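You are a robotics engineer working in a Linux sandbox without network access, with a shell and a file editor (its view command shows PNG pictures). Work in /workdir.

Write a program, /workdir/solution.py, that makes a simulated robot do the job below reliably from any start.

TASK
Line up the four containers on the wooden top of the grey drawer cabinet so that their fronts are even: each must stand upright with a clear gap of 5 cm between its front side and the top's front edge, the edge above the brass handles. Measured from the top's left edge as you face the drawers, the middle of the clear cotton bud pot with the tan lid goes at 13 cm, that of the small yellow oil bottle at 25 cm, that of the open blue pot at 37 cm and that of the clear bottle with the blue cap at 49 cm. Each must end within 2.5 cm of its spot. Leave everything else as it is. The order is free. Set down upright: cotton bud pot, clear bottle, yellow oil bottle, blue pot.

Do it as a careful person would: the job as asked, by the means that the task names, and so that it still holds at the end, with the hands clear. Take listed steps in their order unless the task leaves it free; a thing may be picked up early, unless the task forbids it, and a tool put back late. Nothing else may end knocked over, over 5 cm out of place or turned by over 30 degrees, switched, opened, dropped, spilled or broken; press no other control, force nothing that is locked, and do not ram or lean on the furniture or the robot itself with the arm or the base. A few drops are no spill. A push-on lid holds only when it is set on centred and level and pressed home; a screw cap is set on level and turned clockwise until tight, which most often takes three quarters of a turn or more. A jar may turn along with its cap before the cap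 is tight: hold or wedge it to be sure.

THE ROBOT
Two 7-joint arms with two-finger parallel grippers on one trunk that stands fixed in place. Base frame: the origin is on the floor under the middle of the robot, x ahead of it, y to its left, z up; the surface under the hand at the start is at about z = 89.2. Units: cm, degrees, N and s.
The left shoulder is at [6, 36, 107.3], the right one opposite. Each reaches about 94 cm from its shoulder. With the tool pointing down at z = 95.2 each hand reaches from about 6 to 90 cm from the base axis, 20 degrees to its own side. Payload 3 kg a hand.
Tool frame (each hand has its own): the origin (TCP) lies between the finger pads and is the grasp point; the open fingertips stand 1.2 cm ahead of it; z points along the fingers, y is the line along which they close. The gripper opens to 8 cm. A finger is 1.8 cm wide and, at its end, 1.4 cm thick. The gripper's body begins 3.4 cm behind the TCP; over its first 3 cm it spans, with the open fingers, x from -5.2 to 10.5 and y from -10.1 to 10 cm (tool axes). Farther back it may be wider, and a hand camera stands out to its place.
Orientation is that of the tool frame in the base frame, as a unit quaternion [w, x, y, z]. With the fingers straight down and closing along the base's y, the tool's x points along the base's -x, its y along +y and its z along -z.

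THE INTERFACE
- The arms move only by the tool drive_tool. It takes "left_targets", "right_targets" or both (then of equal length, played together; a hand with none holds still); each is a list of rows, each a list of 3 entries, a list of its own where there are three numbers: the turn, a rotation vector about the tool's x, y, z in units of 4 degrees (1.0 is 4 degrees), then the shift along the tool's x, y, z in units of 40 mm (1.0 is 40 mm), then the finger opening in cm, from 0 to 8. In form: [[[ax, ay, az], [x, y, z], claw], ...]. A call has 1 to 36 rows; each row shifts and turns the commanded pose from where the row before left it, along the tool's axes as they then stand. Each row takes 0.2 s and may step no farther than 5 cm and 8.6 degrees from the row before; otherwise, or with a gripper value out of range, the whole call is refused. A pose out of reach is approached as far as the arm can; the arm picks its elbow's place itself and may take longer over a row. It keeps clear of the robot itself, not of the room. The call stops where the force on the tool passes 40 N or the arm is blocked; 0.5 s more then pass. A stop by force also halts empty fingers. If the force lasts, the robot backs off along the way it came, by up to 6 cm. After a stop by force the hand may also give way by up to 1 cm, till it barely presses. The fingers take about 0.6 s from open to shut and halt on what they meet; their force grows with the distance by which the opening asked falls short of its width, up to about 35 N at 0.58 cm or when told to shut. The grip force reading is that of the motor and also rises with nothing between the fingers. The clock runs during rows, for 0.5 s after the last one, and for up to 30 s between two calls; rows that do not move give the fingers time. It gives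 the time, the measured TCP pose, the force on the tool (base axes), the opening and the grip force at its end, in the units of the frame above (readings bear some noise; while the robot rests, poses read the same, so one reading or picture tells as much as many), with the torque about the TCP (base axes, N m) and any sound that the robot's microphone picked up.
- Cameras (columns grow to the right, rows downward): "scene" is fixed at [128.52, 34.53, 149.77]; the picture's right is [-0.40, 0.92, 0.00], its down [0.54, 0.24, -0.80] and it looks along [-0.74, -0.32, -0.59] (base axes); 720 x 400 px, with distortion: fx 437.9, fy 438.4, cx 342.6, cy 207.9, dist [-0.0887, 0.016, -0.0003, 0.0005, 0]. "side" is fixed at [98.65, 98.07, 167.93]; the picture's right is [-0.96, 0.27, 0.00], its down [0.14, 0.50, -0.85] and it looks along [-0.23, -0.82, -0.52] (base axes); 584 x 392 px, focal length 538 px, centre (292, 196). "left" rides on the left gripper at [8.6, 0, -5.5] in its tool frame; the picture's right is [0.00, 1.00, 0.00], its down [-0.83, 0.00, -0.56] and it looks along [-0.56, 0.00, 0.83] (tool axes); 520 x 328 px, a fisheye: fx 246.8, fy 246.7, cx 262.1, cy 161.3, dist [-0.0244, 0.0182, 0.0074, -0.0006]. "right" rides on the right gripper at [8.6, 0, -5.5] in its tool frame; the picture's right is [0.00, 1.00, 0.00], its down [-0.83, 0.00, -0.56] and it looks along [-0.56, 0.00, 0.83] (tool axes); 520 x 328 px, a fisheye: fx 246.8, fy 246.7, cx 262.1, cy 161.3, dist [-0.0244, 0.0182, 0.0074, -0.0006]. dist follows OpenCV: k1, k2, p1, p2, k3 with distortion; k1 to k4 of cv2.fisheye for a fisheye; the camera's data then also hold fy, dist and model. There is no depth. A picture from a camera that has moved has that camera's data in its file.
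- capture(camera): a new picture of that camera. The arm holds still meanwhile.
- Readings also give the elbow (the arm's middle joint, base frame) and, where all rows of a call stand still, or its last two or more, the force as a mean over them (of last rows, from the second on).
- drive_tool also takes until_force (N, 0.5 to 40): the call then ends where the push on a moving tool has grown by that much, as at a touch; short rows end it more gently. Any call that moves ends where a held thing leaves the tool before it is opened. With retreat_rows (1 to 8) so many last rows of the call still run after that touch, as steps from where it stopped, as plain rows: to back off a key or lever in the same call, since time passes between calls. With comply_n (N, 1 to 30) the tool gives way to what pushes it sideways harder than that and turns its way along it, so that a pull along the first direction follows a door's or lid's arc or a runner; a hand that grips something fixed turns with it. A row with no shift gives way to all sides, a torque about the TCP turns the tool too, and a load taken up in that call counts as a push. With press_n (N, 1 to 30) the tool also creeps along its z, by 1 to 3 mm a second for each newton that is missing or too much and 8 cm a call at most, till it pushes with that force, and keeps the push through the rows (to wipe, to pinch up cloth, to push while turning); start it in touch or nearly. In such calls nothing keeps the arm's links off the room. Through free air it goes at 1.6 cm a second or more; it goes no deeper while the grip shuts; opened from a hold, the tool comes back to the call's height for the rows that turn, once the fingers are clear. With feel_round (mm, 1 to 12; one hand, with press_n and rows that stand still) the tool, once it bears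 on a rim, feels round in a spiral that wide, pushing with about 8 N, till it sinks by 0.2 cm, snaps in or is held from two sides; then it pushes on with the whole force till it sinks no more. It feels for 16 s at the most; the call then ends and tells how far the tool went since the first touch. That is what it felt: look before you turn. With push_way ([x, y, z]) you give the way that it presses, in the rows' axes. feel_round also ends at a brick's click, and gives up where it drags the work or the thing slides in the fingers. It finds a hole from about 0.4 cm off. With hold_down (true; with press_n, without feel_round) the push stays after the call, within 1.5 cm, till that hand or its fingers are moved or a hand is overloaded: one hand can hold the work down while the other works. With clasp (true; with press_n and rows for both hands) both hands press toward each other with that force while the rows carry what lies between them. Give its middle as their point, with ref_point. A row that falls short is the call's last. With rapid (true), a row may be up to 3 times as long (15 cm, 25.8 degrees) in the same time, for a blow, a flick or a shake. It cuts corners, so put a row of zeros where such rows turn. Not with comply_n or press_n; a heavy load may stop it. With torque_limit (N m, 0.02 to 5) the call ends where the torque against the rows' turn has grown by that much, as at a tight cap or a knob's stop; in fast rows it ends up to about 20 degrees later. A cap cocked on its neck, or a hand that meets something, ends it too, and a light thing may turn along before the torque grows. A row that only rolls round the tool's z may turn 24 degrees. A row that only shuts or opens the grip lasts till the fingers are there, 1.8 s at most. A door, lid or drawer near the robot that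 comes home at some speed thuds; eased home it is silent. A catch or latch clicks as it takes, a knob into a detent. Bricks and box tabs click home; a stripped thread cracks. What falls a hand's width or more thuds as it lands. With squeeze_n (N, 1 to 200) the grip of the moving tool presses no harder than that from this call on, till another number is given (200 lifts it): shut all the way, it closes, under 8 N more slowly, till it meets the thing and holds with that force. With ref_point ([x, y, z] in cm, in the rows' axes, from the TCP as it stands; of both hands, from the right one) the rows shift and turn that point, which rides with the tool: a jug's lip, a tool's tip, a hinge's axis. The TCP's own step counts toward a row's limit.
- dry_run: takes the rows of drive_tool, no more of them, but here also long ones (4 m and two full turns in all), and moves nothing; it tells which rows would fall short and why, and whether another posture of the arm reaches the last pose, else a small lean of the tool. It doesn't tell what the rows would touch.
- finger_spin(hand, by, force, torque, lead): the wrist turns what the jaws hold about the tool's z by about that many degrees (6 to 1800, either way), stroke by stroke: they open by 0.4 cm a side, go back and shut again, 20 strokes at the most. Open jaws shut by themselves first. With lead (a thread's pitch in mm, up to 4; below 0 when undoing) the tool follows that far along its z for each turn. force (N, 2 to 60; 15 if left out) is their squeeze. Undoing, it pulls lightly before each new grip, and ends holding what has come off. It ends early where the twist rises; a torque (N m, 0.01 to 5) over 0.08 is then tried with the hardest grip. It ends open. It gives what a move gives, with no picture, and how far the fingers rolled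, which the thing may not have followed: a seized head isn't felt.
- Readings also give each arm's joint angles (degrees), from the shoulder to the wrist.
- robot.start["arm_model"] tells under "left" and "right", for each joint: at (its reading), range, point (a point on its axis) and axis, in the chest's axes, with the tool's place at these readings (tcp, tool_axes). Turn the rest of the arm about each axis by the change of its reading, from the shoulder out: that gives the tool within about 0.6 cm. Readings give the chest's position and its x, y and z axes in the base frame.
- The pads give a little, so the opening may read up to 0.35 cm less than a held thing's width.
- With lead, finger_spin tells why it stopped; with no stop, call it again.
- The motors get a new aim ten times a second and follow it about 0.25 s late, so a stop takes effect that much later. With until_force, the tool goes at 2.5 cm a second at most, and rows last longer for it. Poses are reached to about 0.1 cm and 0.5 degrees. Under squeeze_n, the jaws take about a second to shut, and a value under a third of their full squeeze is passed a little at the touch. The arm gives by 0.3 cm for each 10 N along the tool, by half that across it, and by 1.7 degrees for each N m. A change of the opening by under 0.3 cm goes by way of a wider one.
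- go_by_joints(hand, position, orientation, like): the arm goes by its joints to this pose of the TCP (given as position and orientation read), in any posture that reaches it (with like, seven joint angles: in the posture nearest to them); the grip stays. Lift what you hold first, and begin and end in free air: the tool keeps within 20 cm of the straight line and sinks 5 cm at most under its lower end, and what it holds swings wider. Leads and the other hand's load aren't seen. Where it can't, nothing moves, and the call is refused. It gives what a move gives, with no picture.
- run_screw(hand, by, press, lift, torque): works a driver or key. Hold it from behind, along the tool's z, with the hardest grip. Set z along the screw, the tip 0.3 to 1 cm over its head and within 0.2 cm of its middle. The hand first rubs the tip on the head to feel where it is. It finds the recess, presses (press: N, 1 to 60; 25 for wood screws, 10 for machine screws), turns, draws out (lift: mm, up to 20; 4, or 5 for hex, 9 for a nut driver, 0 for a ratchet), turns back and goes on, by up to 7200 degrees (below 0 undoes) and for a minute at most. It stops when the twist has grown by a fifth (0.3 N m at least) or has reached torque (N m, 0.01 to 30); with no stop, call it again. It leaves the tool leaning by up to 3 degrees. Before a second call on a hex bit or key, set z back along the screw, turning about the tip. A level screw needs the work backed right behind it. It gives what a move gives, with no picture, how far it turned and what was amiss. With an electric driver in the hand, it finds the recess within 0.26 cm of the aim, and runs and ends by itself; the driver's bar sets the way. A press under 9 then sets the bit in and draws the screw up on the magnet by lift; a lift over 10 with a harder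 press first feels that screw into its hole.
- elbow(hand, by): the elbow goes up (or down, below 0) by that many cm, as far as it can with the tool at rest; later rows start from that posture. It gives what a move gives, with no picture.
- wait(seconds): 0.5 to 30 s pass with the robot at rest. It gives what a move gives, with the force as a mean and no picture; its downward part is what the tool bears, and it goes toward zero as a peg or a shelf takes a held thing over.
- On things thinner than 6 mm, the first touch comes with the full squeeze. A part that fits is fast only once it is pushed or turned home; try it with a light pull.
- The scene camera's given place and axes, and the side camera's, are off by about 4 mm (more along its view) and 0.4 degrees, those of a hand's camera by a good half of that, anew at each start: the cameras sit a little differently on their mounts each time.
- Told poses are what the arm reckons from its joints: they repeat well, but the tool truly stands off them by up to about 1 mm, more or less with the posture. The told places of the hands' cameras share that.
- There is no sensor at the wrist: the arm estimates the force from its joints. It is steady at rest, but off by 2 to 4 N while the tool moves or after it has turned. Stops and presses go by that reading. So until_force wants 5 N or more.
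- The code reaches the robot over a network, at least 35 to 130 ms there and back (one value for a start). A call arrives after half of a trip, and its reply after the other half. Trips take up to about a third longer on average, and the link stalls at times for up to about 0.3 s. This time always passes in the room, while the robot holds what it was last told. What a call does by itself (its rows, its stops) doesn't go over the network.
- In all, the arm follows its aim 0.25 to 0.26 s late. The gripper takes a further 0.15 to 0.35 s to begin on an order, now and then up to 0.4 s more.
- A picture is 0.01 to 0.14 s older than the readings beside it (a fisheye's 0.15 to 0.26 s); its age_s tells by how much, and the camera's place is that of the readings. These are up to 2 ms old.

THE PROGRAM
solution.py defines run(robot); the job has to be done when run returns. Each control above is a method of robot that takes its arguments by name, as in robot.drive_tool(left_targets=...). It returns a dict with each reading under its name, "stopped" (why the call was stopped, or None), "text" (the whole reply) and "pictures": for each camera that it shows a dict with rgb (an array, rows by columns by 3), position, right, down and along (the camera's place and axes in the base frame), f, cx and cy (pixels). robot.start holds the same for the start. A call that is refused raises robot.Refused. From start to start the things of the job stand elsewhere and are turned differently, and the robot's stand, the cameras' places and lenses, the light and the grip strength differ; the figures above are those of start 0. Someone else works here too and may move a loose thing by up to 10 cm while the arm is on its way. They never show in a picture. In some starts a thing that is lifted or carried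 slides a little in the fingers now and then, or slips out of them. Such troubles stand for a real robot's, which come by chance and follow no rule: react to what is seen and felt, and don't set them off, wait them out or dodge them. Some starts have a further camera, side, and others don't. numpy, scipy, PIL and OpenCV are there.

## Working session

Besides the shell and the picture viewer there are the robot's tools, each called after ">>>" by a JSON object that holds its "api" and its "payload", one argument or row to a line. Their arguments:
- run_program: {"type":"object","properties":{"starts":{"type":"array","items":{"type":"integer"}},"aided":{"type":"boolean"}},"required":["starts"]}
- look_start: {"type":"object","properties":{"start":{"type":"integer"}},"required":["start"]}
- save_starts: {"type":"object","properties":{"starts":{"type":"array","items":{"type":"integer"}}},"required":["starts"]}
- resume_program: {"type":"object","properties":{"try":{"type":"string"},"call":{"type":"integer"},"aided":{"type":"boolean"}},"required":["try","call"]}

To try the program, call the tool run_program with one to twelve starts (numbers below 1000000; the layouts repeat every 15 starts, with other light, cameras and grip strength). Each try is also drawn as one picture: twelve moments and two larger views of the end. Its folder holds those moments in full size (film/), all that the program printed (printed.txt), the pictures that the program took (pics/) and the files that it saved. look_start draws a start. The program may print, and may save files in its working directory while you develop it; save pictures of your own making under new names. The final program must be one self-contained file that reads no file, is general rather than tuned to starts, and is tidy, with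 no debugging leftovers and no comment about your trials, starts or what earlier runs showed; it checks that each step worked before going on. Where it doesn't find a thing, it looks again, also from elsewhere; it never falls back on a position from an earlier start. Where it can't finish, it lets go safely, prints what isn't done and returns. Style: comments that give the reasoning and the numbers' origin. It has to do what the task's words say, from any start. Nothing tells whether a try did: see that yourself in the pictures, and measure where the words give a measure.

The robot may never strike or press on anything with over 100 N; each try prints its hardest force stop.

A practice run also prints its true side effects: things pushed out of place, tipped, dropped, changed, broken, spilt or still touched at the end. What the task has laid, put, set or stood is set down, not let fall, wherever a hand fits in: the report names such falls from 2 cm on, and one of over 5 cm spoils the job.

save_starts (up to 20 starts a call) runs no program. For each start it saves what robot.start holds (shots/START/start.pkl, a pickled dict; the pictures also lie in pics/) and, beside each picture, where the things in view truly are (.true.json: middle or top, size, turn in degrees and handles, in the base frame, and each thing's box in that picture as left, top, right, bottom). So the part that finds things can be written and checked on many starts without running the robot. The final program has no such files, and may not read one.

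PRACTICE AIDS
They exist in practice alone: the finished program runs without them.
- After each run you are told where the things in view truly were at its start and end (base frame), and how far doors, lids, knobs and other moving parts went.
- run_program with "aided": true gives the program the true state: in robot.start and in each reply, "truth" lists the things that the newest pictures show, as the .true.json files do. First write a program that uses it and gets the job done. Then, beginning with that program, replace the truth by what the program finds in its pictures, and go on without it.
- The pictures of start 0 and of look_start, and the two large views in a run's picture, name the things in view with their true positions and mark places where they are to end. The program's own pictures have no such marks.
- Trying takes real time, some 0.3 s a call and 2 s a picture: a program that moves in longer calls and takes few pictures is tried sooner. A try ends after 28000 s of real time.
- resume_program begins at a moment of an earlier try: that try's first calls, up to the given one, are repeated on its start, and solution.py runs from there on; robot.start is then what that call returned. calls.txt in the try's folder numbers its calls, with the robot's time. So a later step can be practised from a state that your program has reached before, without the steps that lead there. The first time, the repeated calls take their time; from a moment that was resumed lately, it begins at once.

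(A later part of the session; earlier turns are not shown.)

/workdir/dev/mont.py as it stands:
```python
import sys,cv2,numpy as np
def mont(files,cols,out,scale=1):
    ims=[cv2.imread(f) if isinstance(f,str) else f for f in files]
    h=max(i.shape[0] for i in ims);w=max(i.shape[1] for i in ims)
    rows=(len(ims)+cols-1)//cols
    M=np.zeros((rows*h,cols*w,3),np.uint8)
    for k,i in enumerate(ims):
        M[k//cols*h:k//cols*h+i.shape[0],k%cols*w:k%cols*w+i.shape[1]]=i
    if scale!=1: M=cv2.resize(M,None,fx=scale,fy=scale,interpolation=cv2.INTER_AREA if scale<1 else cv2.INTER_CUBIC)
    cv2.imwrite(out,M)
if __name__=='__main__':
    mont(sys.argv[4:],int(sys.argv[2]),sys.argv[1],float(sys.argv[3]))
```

>>> {"api": "run_program", "payload": {
  "starts": [4],
  "aided": true
}}

```text
start 4: the program ran to its end; ended at 23 s after 34 calls; force stops 1, the hardest at 42 N; side effects: none; picture: runs/002_start4/film.png
truly, at the start (base frame, cm): cotton bud pot middle [86.6, 15.4, 93.9], turned -26.0 degrees; spares cabinet top middle [78.4, -7.6, 88.1], turned -45.0 degrees; cleaning alcohol bottle middle [57.1, -0.8, 96.0], turned -173.0 degrees; yellow oil bottle middle [73.7, 6.0, 92.2], turned -138.0 degrees; blue tool pot middle [70.4, -11.1, 93.5], turned 140.0 degrees; cap middle [57.1, -0.8, 102.1], turned -173.0 degrees; top right parts cabinet drawer middle [83.7, -31.2, 112.5], slid to 0.0 (shut 0.0, open 12.5); middle right parts cabinet drawer middle [83.7, -31.2, 102.7], slid to 0.0 (shut 0.0, open 12.5); top middle parts cabinet drawer middle [92.9, -22.1, 112.5], slid to 0.0 (shut 0.0, open 12.5); middle middle parts cabinet drawer middle [92.9, -22.1, 102.7], slid to 0.0 (shut 0.0, open 12.5); bottom right parts cabinet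 drawer middle [83.7, -31.2, 93.0], slid to 0.0 (shut 0.0, open 12.5); bottom middle parts cabinet drawer middle [92.9, -22.1, 93.0], slid to 0.0 (shut 0.0, open 12.5); top left parts cabinet drawer middle [102.0, -13.0, 112.5], slid to 0.0 (shut 0.0, open 12.5); top spares cabinet drawer middle [72.5, -1.7, 77.9], slid to 0.0 (shut 0.0, open 47.5)
truly, at the end (base frame, cm): cotton bud pot middle [86.6, 15.4, 93.9], turned -26.0 degrees; spares cabinet top middle [78.4, -7.6, 88.1], turned -45.0 degrees; cleaning alcohol bottle middle [57.1, -0.8, 96.0], turned -173.0 degrees; yellow oil bottle middle [73.7, 6.0, 92.2], turned -138.0 degrees; blue tool pot middle [70.4, -11.1, 93.5], turned 140.0 degrees; cap middle [57.1, -0.8, 102.1], turned -173.0 degrees; top spares cabinet drawer middle [72.5, -1.7, 77.9], slid to 0.0 (shut 0.0, open 47.5); top right parts cabinet drawer middle [83.7, -31.2, 112.5], slid to 0.0 (shut 0.0, open 12.5); middle right parts cabinet drawer middle [83.7, -31.2, 102.7], slid to 0.0 (shut 0.0, open 12.5); top middle parts cabinet drawer middle [92.9, -22.1, 112.5], slid to 0.0 (shut 0.0, open 12.5); middle middle parts cabinet drawer middle [92.9, -22.1, 102.7], slid to 0.0 (shut 0.0, open 12.5); second spares cabinet drawer middle [72.5, -1.7, 63.5], slid to 0.0 (shut 0.0, open 47.5); bottom right parts cabinet drawer middle [83.7, -31.2, 93.0], slid to 0.0 (shut 0.0, open 12.5); bottom middle parts cabinet drawer middle [92.9, -22.1, 93.0], slid to 0.0 (shut 0.0, open 12.5); top left parts cabinet drawer middle [102.0, -13.0, 112.5], slid to 0.0 (shut 0.0, open 12.5)
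truly, parts that move: top right parts cabinet drawer slides from 0 (shut) to 125 (open) mm: 0 at the start, 0 to 0 on the way, 0 at the end; middle right parts cabinet drawer slides from 0 (shut) to 125 (open) mm: 0 at the start, 0 to 0 on the way, 0 at the end; top middle parts cabinet drawer slides from 0 (shut) to 125 (open) mm: 0 at the start, 0 to 0 on the way, 0 at the end; middle middle parts cabinet drawer slides from 0 (shut) to 125 (open) mm: 0 at the start, 0 to 0 on the way, 0 at the end; bottom right parts cabinet drawer slides from 0 (shut) to 125 (open) mm: 0 at the start, 0 to 0 on the way, 0 at the end; bottom middle parts cabinet drawer slides from 0 (shut) to 125 (open) mm: 0 at the start, 0 to 0 on the way, 0 at the end; top left parts cabinet drawer slides from 0 (shut) to 125 (open) mm: 0 at the start, 0 to 0 on the way, 0 at the end; top spares cabinet drawer slides from 0 (shut) to 475 (open) mm: 0 at the start, 0 to 0 on the way, 0 at the end
 0.1, 'right_joint angles': [18.7, 1.6, 4.6, 99.5, -0.1, 78.9, 23.3], 'right_elbow': [14.39, -32.4, 138.71], "left joints allow a turn about the tool's z of": [180.0, -150.0], 'chest position': [-0.03, -0.02, 107.29], 'chest axes': [[1.0, -0.0001, 0.0], [0.0001, 1.0, 0.0001], [0.0, -0.0001, 1.0]]}
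{'stopped': None, 'text': 'taken', 'taken': ''}
go left [ 81.76  16.64 112.7 ] err [-0.11  0.02 -0.03] 0.52 None F [-1.6, 0.4, 1.1] w 8.02 0.1 [10.6, 24.7, 4.4, 89.1, -2.9, 31.8, 1.6] t 4.4 [] 1.6
go left [ 81.76  16.64 109.7 ] err [ 0.06  0.02 -0.03] 0.3 None F [0.1, -0.1, 0.0] w 8.02 0.0 [10.9, 29.5, 4.3, 81.6, -3.0, 43.9, 1.3] t 5.5 [] 0.7
go left [ 69.13   8.03 112.2 ] err [ 0.06  0.   -0.1 ] 0.19 None F [-3.2, -0.3, -0.8] w 8.02 0.0 [15.3, 9.0, 8.8, 113.0, -3.4, 23.0, 2.6] t 7.4 [] 1.5
go left [ 69.13   8.03 109.2 ] err [-0.03 -0.06  0.07] 0.12 None F [-0.3, 0.9, 0.4] w 8.02 0.1 [15.5, 12.8, 9.0, 107.3, -3.4, 35.3, 2.3] t 8.5 [] 0.8
go left [ 66.36  -8.15 112.2 ] err [ 1.45  5.92 -1.23] 5.05 None F [6.5, 15.3, -7.1] w 8.02 0.0 [19.2, 16.6, 13.4, 102.9, -3.0, 29.1, 1.0] t 10.2 [] 1.3
go left [ 66.36  -8.15 109.2 ] err [1.44 5.87 1.76] 8.11 None F [7.8, 16.7, -8.0] w 8.02 0.0 [19.1, 16.6, 13.5, 102.9, -2.7, 29.0, 0.8] t 11.1 [] 0.5
go left [ 53.04   2.12 117.4 ] err [13.35 -3.21 -6.01] 6.76 stopped in row 3 (right hand): the force on the tool passed its limit at 42 N (the readings are from after the stop) (hand on the other arm); the commanded pose is now the measured one F [1.8, 1.4, -0.2] w 8.02 0.1 [19.3, 13.2, 12.9, 106.5, -2.7, 29.4, 3.0] t 12.3 [] 0.7
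go left [ 53.04   2.12 114.4 ] err [-0.14  0.07 -0.17] 0.59 None F [-1.1, -1.2, 1.0] w 8.02 0.1 [20.3, -9.4, 15.1, 126.8, 3.6, 36.9, -2.9] t 14.0 [] 1.4
go left [ 65.67  32.   109.2 ] err [ 0.05 -0.07  0.13] 0.25 None F [-1.0, -0.9, -1.2] w 8.02 0.0 [19.8, -2.5, -19.7, 127.5, 58.9, 34.7, -89.5] t 17.1 [] 2.3
go left [ 69.91  27.76 101.2 ] err [-0.03  0.    0.05] 0.34 None F [-2.6, -0.8, -0.5] w 8.02 0.0 [20.7, 12.0, -16.1, 120.6, 74.6, 31.1, -100.4] t 18.5 [] 1.0
go left [60.02 12.2  99.2 ] err [ 0.01  0.   -0.02] 0.49 None F [-1.6, 0.5, -0.4] w 8.02 0.0 [33.4, 6.1, -5.4, 132.2, 73.3, 11.4, -85.6] t 20.8 [] 1.5
go left [60.02 12.2  99.2 ] err [-0.02 -0.06 -0.02] 0.39 None F [-1.9, 0.2, -0.3] w 0.0 18.0 [33.1, 6.1, -5.1, 132.0, 76.0, 11.7, -88.7] t 22.4 [] 0.9
go left [60.02 12.2  99.2 ] err [-0.01  0.03 -0.05] 0.38 None F [-2.4, 0.1, 0.4] w 0.0 18.3 [33.1, 5.9, -5.3, 132.2, 74.7, 12.2, -87.4] t 23.2 [] 0.5
```

```bash
cd /workdir; ls runs runs/002_start4 runs/002_start4/pics; head -c 3500 runs/002_start4/printed.txt; cat runs/002_start4/calls.txt | head -20; python3 dev/mont.py dev/m1.png 3 1.2 runs/002_start4/pics/*left.png
```

```text
runs:
002_start4

runs/002_start4:
calls.txt
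film
film.png
pics
pics.pkl
printed.txt
solution.py

runs/002_start4/pics:
000_left.json
000_left.png
000_right.json
000_right.png
000_scene.json
000_scene.png
000_side.json
000_side.png
004_left.json
004_left.png
006_left.json
006_left.png
009_left.json
009_left.png
011_left.json
011_left.png
013_left.json
013_left.png
015_left.json
015_left.png
018_left.json
018_left.png
020_left.json
020_left.png
022_left.json
022_left.png
023_scene.json
023_scene.png
024_side.json
024_side.png
027_left.json
027_left.png
028_scene.json
028_scene.png
029_side.json
029_side.png
031_left.json
031_left.png
032_scene.json
032_scene.png
033_side.json
033_side.png
036_left.json
036_left.png
['Refused', '__class__', '__delattr__', '__dict__', '__dir__', '__doc__', '__eq__', '__firstlineno__', '__format__', '__ge__', '__getattr__', '__getattribute__', '__getstate__', '__gt__', '__hash__', '__init__', '__init_subclass__', '__le__', '__lt__', '__module__', '__ne__', '__new__', '__reduce__', '__reduce_ex__', '__repr__', '__setattr__', '__sizeof__', '__static_attributes__', '__str__', '__subclasshook__', '__weakref__', '_answer', '_n', 'start']
<class 'list'>
{'stopped': None, 'text': 'left hand would fall short: row 2 (row 2: the arm is stretched; short by 20.7 cm and 4.0 degrees; no clear posture reaches the last pose from here)', 'left hand would fall short': 'row 2 (row 2: the arm is stretched; short by 20.7 cm and 4.0 degrees; no clear posture reaches the last pose from here)', 'truth': [{'name': 'cotton bud pot', 'centre': [86.6, 15.4, 93.9], 'size': [7.4, 7.4, 9.5], 'yaw': -26.0, 'tilt': 0, 'foot_top_z': [89.2, 98.7]}, {'name': 'spares cabinet top', 'centre': [78.4, -7.6, 88.1], 'size': [58.0, 62.0, 2.2], 'yaw': -45.0, 'tilt': 0, 'foot_top_z': [87.0, 89.2]}, {'name': 'cleaning alcohol bottle',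 'centre': [57.1, -0.8, 96.0], 'size': [7.0, 7.0, 13.6], 'yaw': -173.0, 'tilt': 0, 'foot_top_z': [89.2, 102.8]}, {'name': 'yellow oil bottle', 'centre': [73.7, 6.0, 92.2], 'size': [2.4, 2.4, 6.0], 'yaw': -138.0, 'tilt': 0, 'foot_top_z': [89.2, 95.2]}, {'name': 'blue tool pot', 'centre': [70.4, -11.1, 93.5], 'size': [7.2, 7.0, 8.5], 'yaw': 140.0, 'tilt': 0, 'foot_top_z': [89.2, 97.7]}, {'name': 'cap', 'centre': [57.1, -0.8, 102.1], 'size': [4.7, 4.7, 2.6], 'yaw': -173.0, 'tilt': 0, 'foot_top_z': [100.8, 103.4]}, {'name': 'top right parts cabinet drawer', 'centre': [83.7, -31.2, 112.5], 'handles': [[77.8, -25.4, 114.3]], 'moves': 'slides', 'axis': [-0.71, 0.71, 0.0], 'now': 0.0, 'shut_open': [0.0, 12.5]}, {'name': 'middle right parts cabinet drawer', 'centre': [83.7, -31.2, 102.7], 'handles': [[77.8, -25.4, 104.6]], 'moves': 'slides', 'axis': [-0.71, 0.71, 0.0], 'now': 0.0, 'shut_open': [0.0, 12.5]}, {'name': 'top middle parts cabinet drawer', 'centre': [92.9, -22.1, 112.5], 'handles': [[87.0, -16.2, 114.3]], 'moves': 'slides', 'axis': [-0.71, 0.71, 0.0], 'now': 0.0, 'shut_open': [0.0, 12.5]}, {'name': 'middle middle parts cabinet drawer', 'centre': [92.9, -22.1, 102.7], 'handles': [[87.0, -16.2, 104.6]], 'moves': 'slides', 'axis': [-0.71, 0.71, 0.0], 'now': 0.0, 'shut_open': [0.0, 12.5]}, {'name': 'bottom right parts cabinet drawer', 'centre': [83.7, -31.2, 93.0], 'handles': [[77.8, -25.4, 94.9]], 'moves': 'slides', 'axis': [-0.71, 0.71, 0.0], 'now': 0.0, 'shut_open': [0.0, 12.5]}, {'name': 'bottom middle parts cabinet drawer', 'centre': [92.9, -22.1, 93.0], 'handles': [[87.0, -16.2, 94.9]], 'moves': 'slides', 'axis': [-0.71, 0.71, 0.0], 'now': 0.0, 'shut_open': [0.0, 12.5]}, {'name': 'top left parts cabinet drawer', 'centre': [102.0, -13.0, 112.5], 'handles': [[96.1, -7.1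, 114.3]], 'moves': 'slides', 'axis': [-0.71, 0.71, 0.0], 'now': 0.0, 'shut_open': [0.0, 12.5]}, {'name': 'top spares cabinet drawer', 'centre': [72.5, -1.7, 77.9], 'handles': [[56.1, 14.6, 79.5]], 'moves': 'slides', 'axis': [-0.71, 0.71, 0.0], 'now': 0.0, 'shut_open': [0.0, 47.5]}], 'pictures': {}}
{'stopped': None, 'text': 'every row is in reach', 'every row is in reach': '', 'truth': [{'name': 'cotton bud pot', 'centre': [86.6, 15.4, 93.9], 'size': [7.4, 7.4, 9.5], 'yaw': -26.0, 'tilt': 0, 'foot_top_z': [89.2, 98.7]}, {'name': 'spares cabinet top', 'centre': [78.41 0.1 s dry_run
2 0.2 s dry_run
3 2.3 s drive_tool
4 2.4 s capture
5 4.4 s drive_tool
6 4.5 s capture
7 5.5 s drive_tool
8 5.6 s capture
9 7.4 s drive_tool
10 7.5 s capture
11 8.5 s drive_tool
12 8.6 s capture
13 10.2 s drive_tool
14 10.3 s capture
15 11.1 s drive_tool
16 11.2 s capture
17 12.3 s drive_tool
18 12.4 s capture
19 14.0 s drive_tool
20 14.1 s capture
```

View /workdir/dev/m1.png

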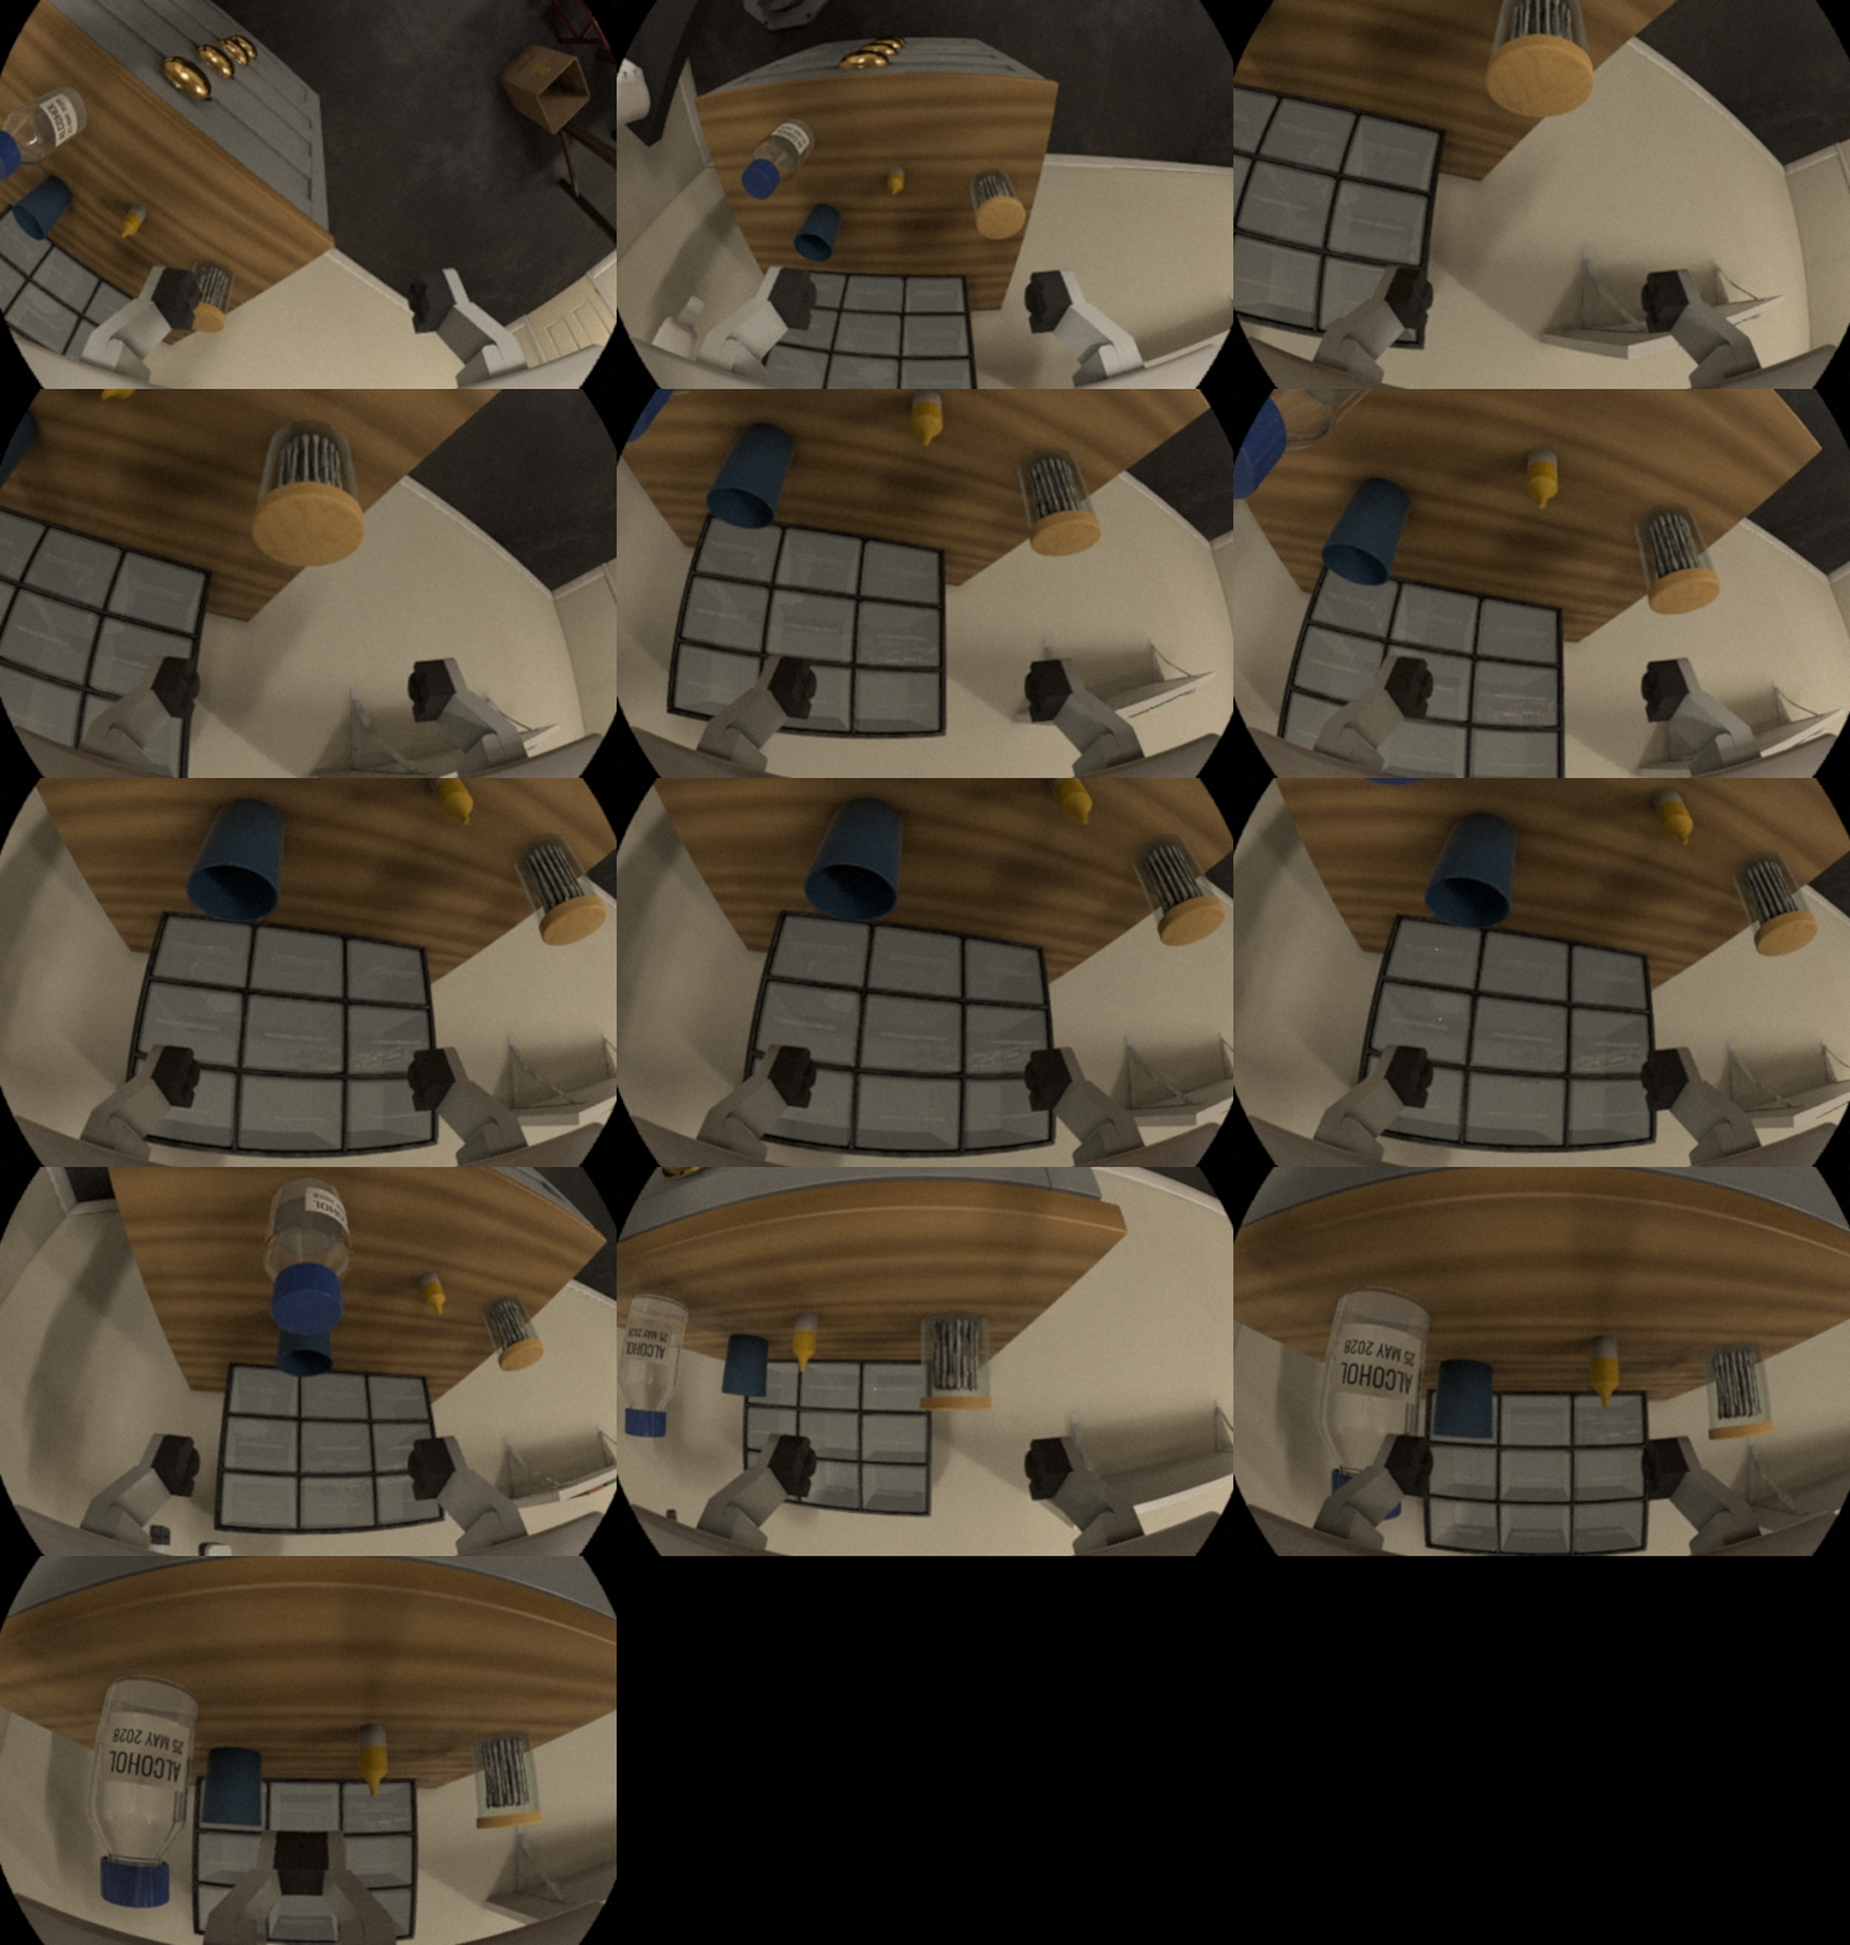

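View /workdir/runs/002_start4/film.png

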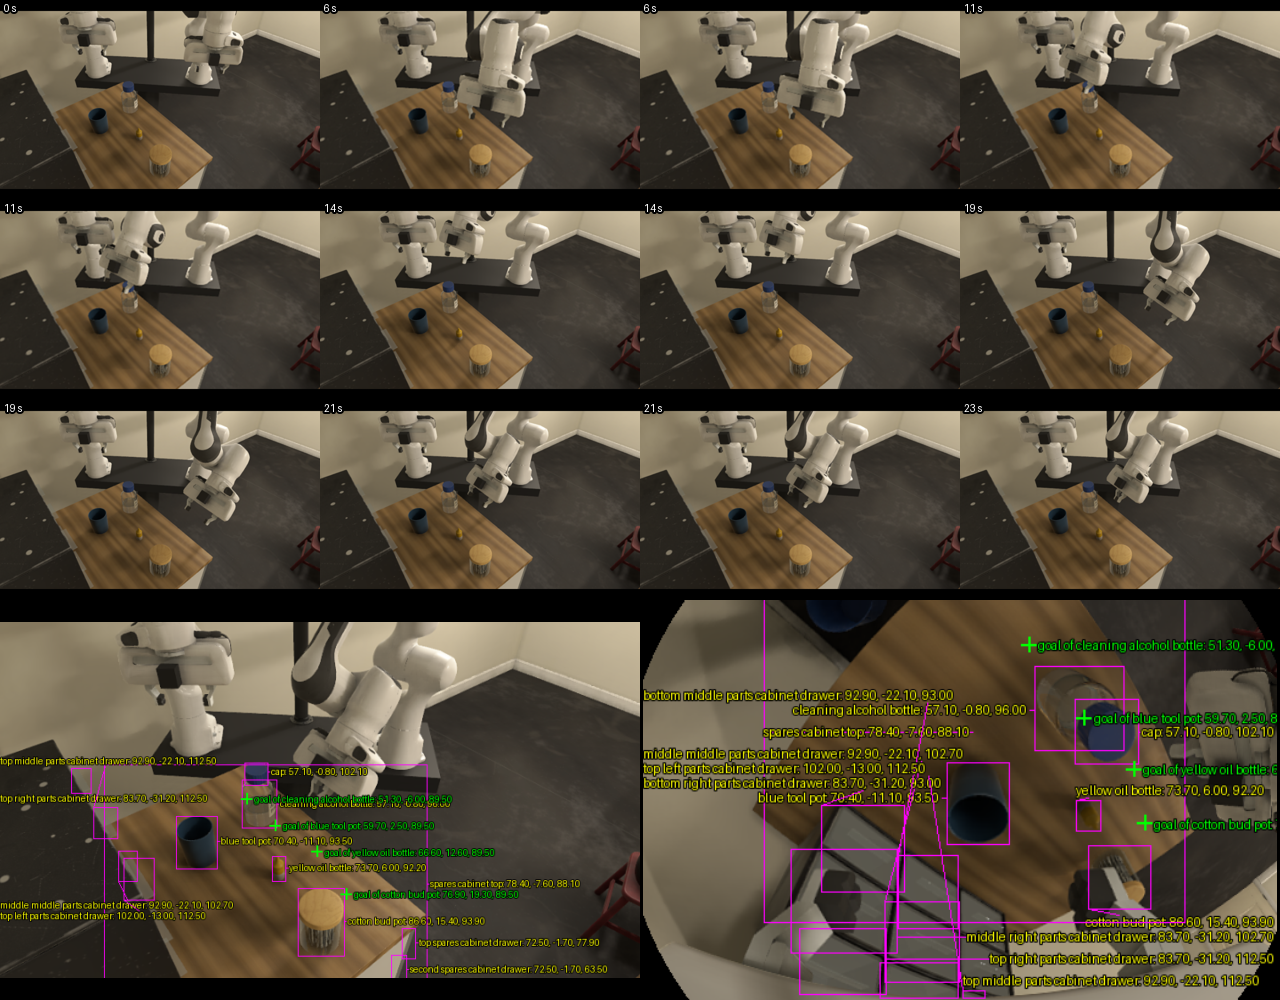

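```bash
cd /workdir; cat > dev/cam.py <<'E'
import numpy as np, cv2, json
def load(png):
    d=json.load(open(png[:-4]+'.json')); d={k:(np.array(v) if isinstance(v,list) else v) for k,v in d.items()}
    d['rgb']=cv2.imread(png)[...,::-1].copy(); return d
def proj(c,P):
    P=np.asarray(P,float); q=(P-c['position'])@np.array([c['right'],c['down'],c['along']]).T
    x,y,z=q[...,0],q[...,1],q[...,2]
    if c.get('model')=='fisheye':
        r=np.hypot(x,y)+1e-9; t=np.arctan2(r,z); k=c['dist']; td=t*(1+k[0]*t**2+k[1]*t**4+k[2]*t**6+k[3]*t**8)
        a,b=x*td/r,y*td/r
    else:
        a,b=x/z,y/z
        if 'dist' in c:
            k1,k2,p1,p2,k3=c['dist']; r2=a*a+b*b; g=1+k1*r2+k2*r2**2+k3*r2**3
            a,b=a*g+2*p1*a*b+p2*(r2+2*a*a),b*g+p1*(r2+2*b*b)+2*p2*a*b
    return np.stack([c['f']*a+c['cx'],c.get('fy',c['f'])*b+c['cy']],-1)
def samp(c,P):
    u=proj(c,P).astype(np.float32); return cv2.remap(c['rgb'],u[...,0],u[...,1],cv2.INTER_CUBIC)
E
cat > dev/prof.py <<'E'
import sys; sys.path.insert(0,'dev')
from cam import *; from mont import mont
obj={'cot':(86.6,15.4),'bot':(57.1,-.8),'oil':(73.7,6),'pot':(70.4,-11.1)}
out=[]
for f,n in [('027','cot'),('036','bot'),('036','oil'),('036','pot')]:
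    c=load(f'runs/002_start4/pics/{f}_left.png'); p=np.array([*obj[n],89.2]); d=p-c['position']; print(d); d[2]=0; d/=np.linalg.norm(d); s=np.array([d[1],-d[0],0])
    S=40; xs=np.arange(-5,5,1/S); zs=np.arange(16,-2,-1/S)
    P=p+xs[None,:,None]*s+zs[:,None,None]*np.array([0,0,1.])
    im=np.clip(samp(c,P)*1.7,0,255).astype(np.uint8)[...,::-1].copy()
    for z in range(0,16):
        for x in range(-4,5): cv2.circle(im,(int((x+5)*S),int((16-z)*S)),1,(0,255,0),-1)
        cv2.putText(im,str(z),(0,int((16-z)*S)+4),0,.45,(255,255,255))
    out.append(im)
mont(out,4,'dev/m1.png')
mont(['runs/002_start4/pics/%s.png'%f for f in ['024_side','029_side','033_side','028_scene']],2,'dev/m2.png',1.3)
E
python3 dev/prof.py
```

```text
[ 23.72 -19.46  -9.84]
[  4.23 -20.28  -8.68]
[ 20.83 -13.48  -8.68]
[ 17.53 -30.58  -8.68]
```

View /workdir/dev/m1.png

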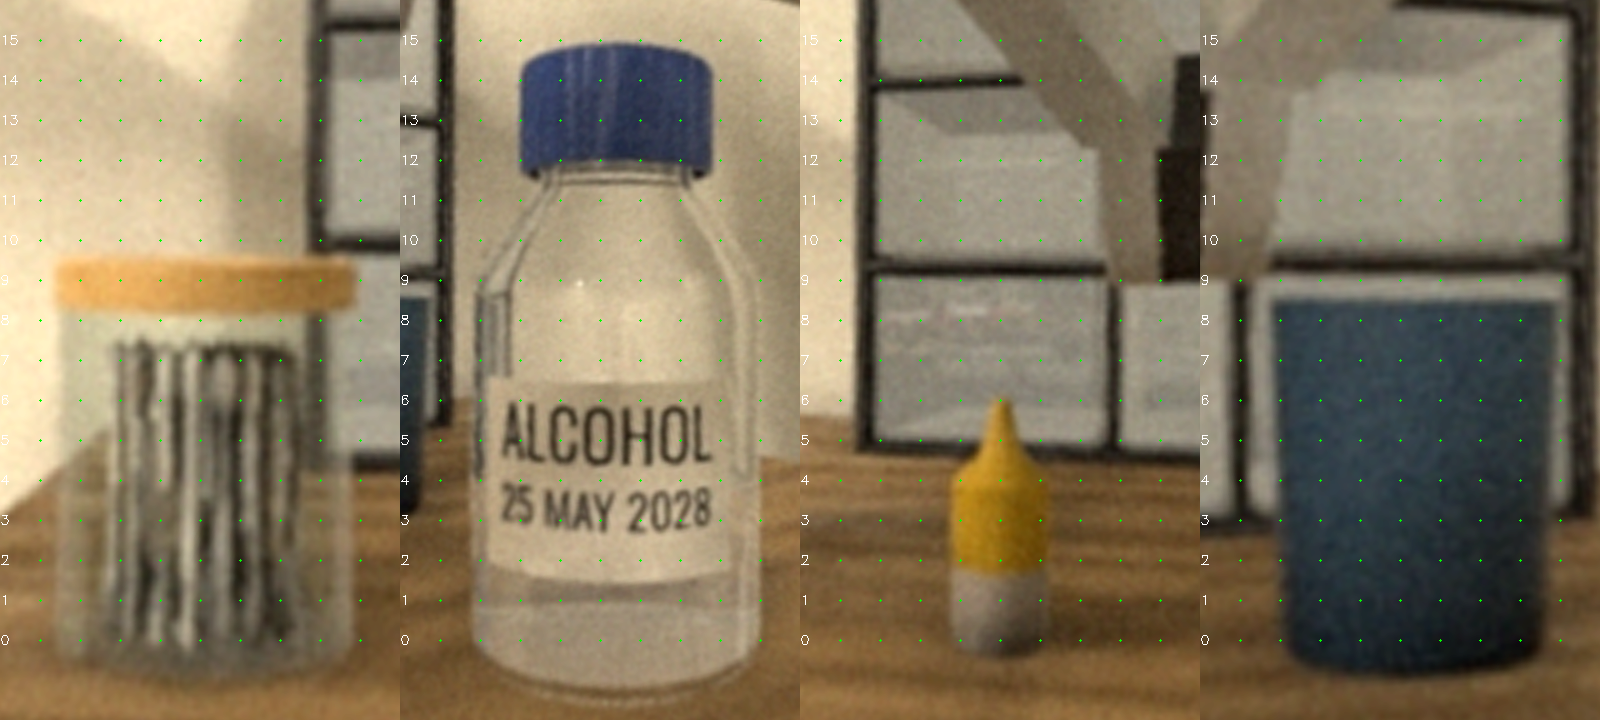

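View /workdir/dev/m2.png

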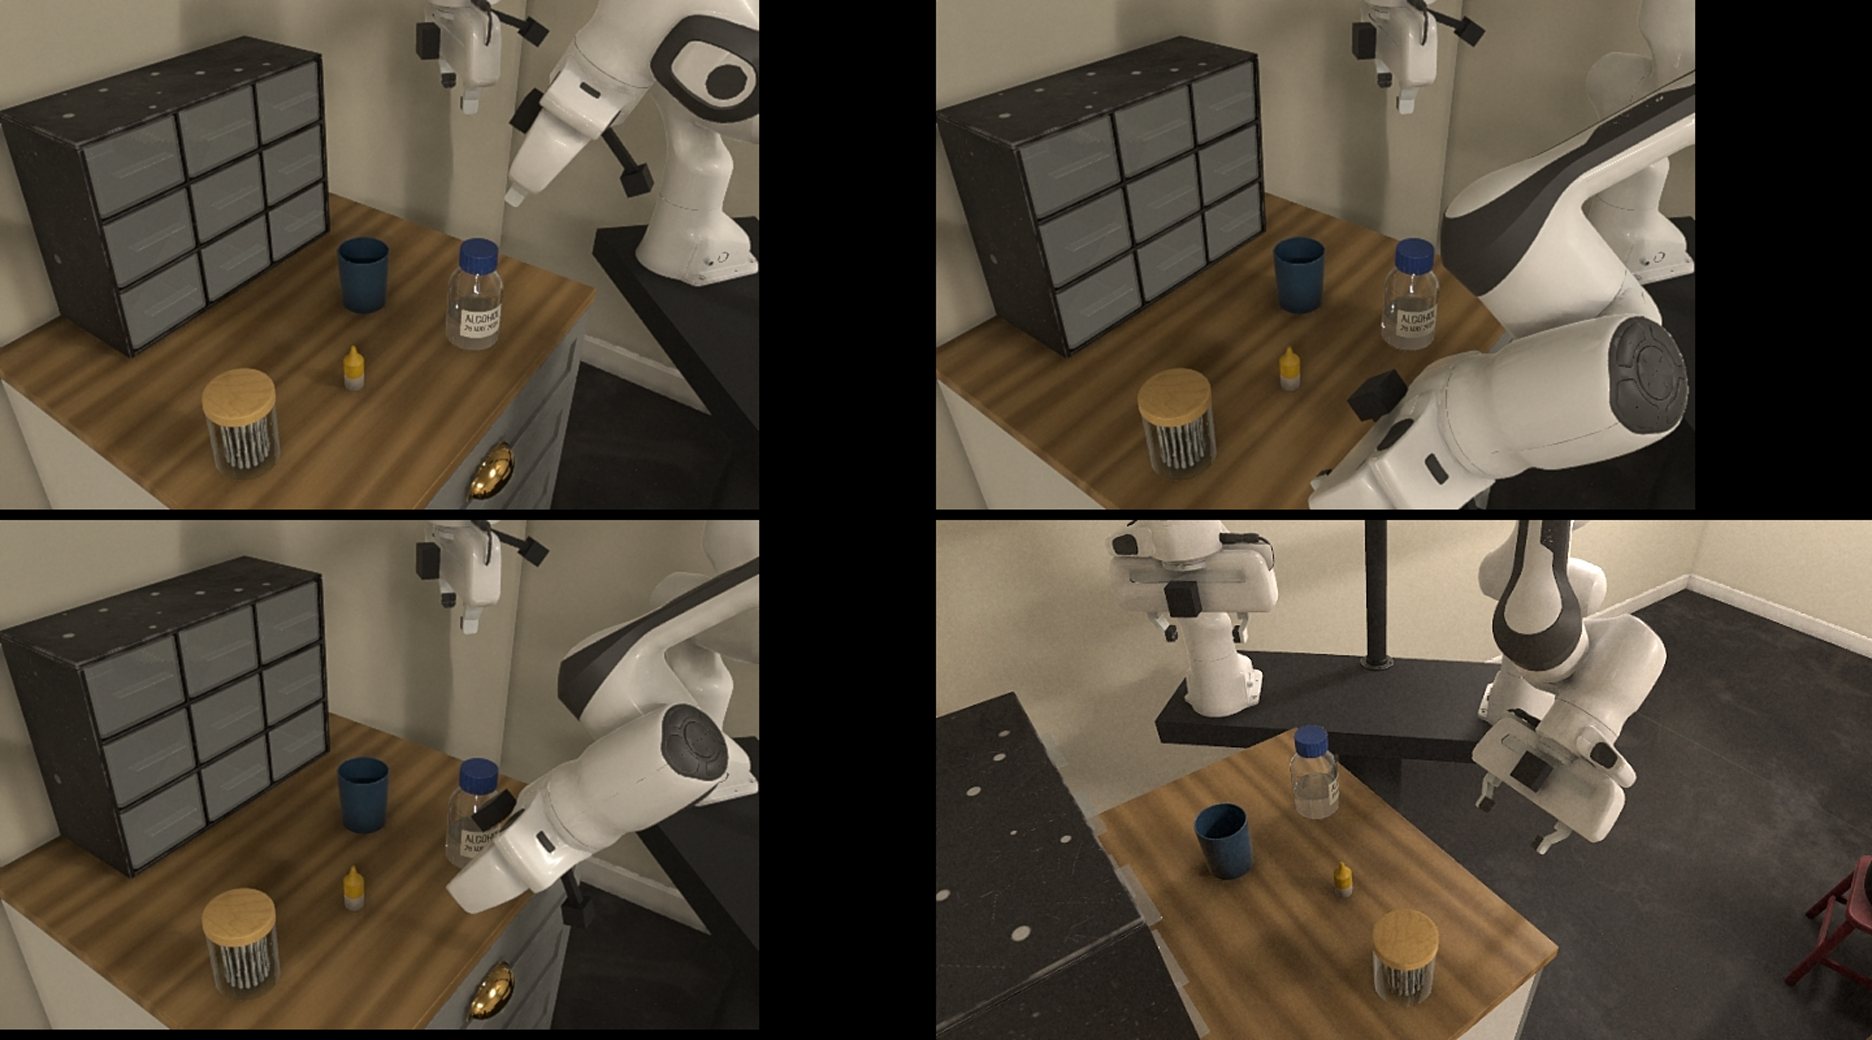

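```bash
cd /workdir; cat > dev/fing.py <<'E'
import sys,pickle; sys.path.insert(0,'dev')
from cam import *; from mont import mont
from scipy.spatial.transform import Rotation as Rot
out=[]
for s in range(20):
  for h in ('left','right'):
    d=pickle.load(open(f'shots/{s}/start.pkl','rb')); c=d['pictures'][h]; q=d[h+'_orientation']; R=Rot.from_quat([*q[1:],q[0]]); p=np.array(d[h+'_position'])
    print(s,h,R.inv().apply(c['position']-p).round(2),R.inv().apply(c['along']).round(4),R.inv().apply(c['right']).round(4),c['f'],c['cx'],c['cy'],c['dist'])
    if (s,h) in ((0,'left'),(2,'right'),(4,'left')):
        S=5; im=cv2.resize(np.clip(c['rgb'][205:328,90:440,::-1]*1.5,0,255).astype(np.uint8),None,fx=S,fy=S,interpolation=cv2.INTER_CUBIC)
        for y in (-4,4,-5.4,5.4):
            for x in (-.9,.9):
                for z in (1.2,-.6):
                    u=proj(c,p+R.apply([x,y,z])); cv2.circle(im,(int((u[0]-90+.5)*S),int((u[1]-205+.5)*S)),2,(0,255,0),-1)
        out.append(im)
c=load('runs/002_start4/pics/036_left.png')
out.append(cv2.resize(np.clip(c['rgb'][205:328,90:440,::-1]*2.,0,255).astype(np.uint8),None,fx=S,fy=S,interpolation=cv2.INTER_CUBIC))
mont(out,1,'dev/m1.png',.7)
E
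python3 dev/fing.py | head -14
```

```text
0 left [ 8.48 -0.04 -5.51] [-5.635e-01  8.000e-04  8.261e-01] [ 7.e-04  1.e+00 -6.e-04] 246.8 262.1 161.3 [-0.0244  0.0182  0.0074 -0.0006]
0 right [ 8.6   0.03 -5.43] [-5.627e-01  2.000e-04  8.266e-01] [1.e-03 1.e+00 3.e-04] 246.8 262.1 161.3 [-0.0244  0.0182  0.0074 -0.0006]
1 left [ 8.58 -0.13 -5.51] [-0.5622  0.0009  0.827 ] [ 4.e-04  1.e+00 -8.e-04] 246.8 262.1 161.3 [-0.0244  0.0182  0.0074 -0.0006]
1 right [ 8.55  0.02 -5.4 ] [-5.623e-01  6.000e-04  8.270e-01] [1.2e-03 1.0e+00 1.0e-04] 246.8 262.1 161.3 [-0.0244  0.0182  0.0074 -0.0006]
2 left [ 8.69 -0.04 -5.49] [-0.5626  0.0016  0.8267] [ 2.0e-04  1.0e+00 -1.9e-03] 246.8 262.1 161.3 [-0.0244  0.0182  0.0074 -0.0006]
2 right [ 8.5  -0.01 -5.38] [-0.5631  0.0014  0.8264] [ 1.e-03  1.e+00 -9.e-04] 246.8 262.1 161.3 [-0.0244  0.0182  0.0074 -0.0006]
3 left [ 8.56 -0.13 -5.5 ] [-5.615e-01  2.000e-04  8.275e-01] [-7.e-04  1.e+00 -8.e-04] 246.8 262.1 161.3 [-0.0244  0.0182  0.0074 -0.0006]
3 right [ 8.56  0.03 -5.38] [-5.611e-01 -3.000e-04  8.278e-01] [-1.3e-03  1.0e+00 -5.0e-04] 246.8 262.1 161.3 [-0.0244  0.0182  0.0074 -0.0006]
4 left [ 8.56  0.09 -5.49] [-5.621e-01  2.000e-04  8.271e-01] [7.e-04 1.e+00 3.e-04] 246.8 262.1 161.3 [-0.0244  0.0182  0.0074 -0.0006]
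4 right [ 8.56 -0.03 -5.4 ] [-0.5621 -0.0009  0.8271] [-6.e-04  1.e+00  7.e-04] 246.8 262.1 161.3 [-0.0244  0.0182  0.0074 -0.0006]
5 left [ 8.57  0.11 -5.47] [-0.5628  0.001   0.8266] [-4.0e-04  1.0e+00 -1.5e-03] 246.8 262.1 161.3 [-0.0244  0.0182  0.0074 -0.0006]
5 right [ 8.59 -0.04 -5.41] [-5.618e-01  3.000e-04  8.273e-01] [-9.e-04  1.e+00 -9.e-04] 246.8 262.1 161.3 [-0.0244  0.0182  0.0074 -0.0006]
6 left [ 8.68 -0.05 -5.5 ] [-5.624e-01  2.000e-04  8.269e-01] [6.e-04 1.e+00 3.e-04] 246.8 262.1 161.3 [-0.0244  0.0182  0.0074 -0.0006]
6 right [ 8.54 -0.02 -5.38] [-0.5632  0.      0.8263] [-1.e-04  1.e+00  0.e+00] 246.8 262.1 161.3 [-0.0244  0.0182  0.0074 -0.0006]
```

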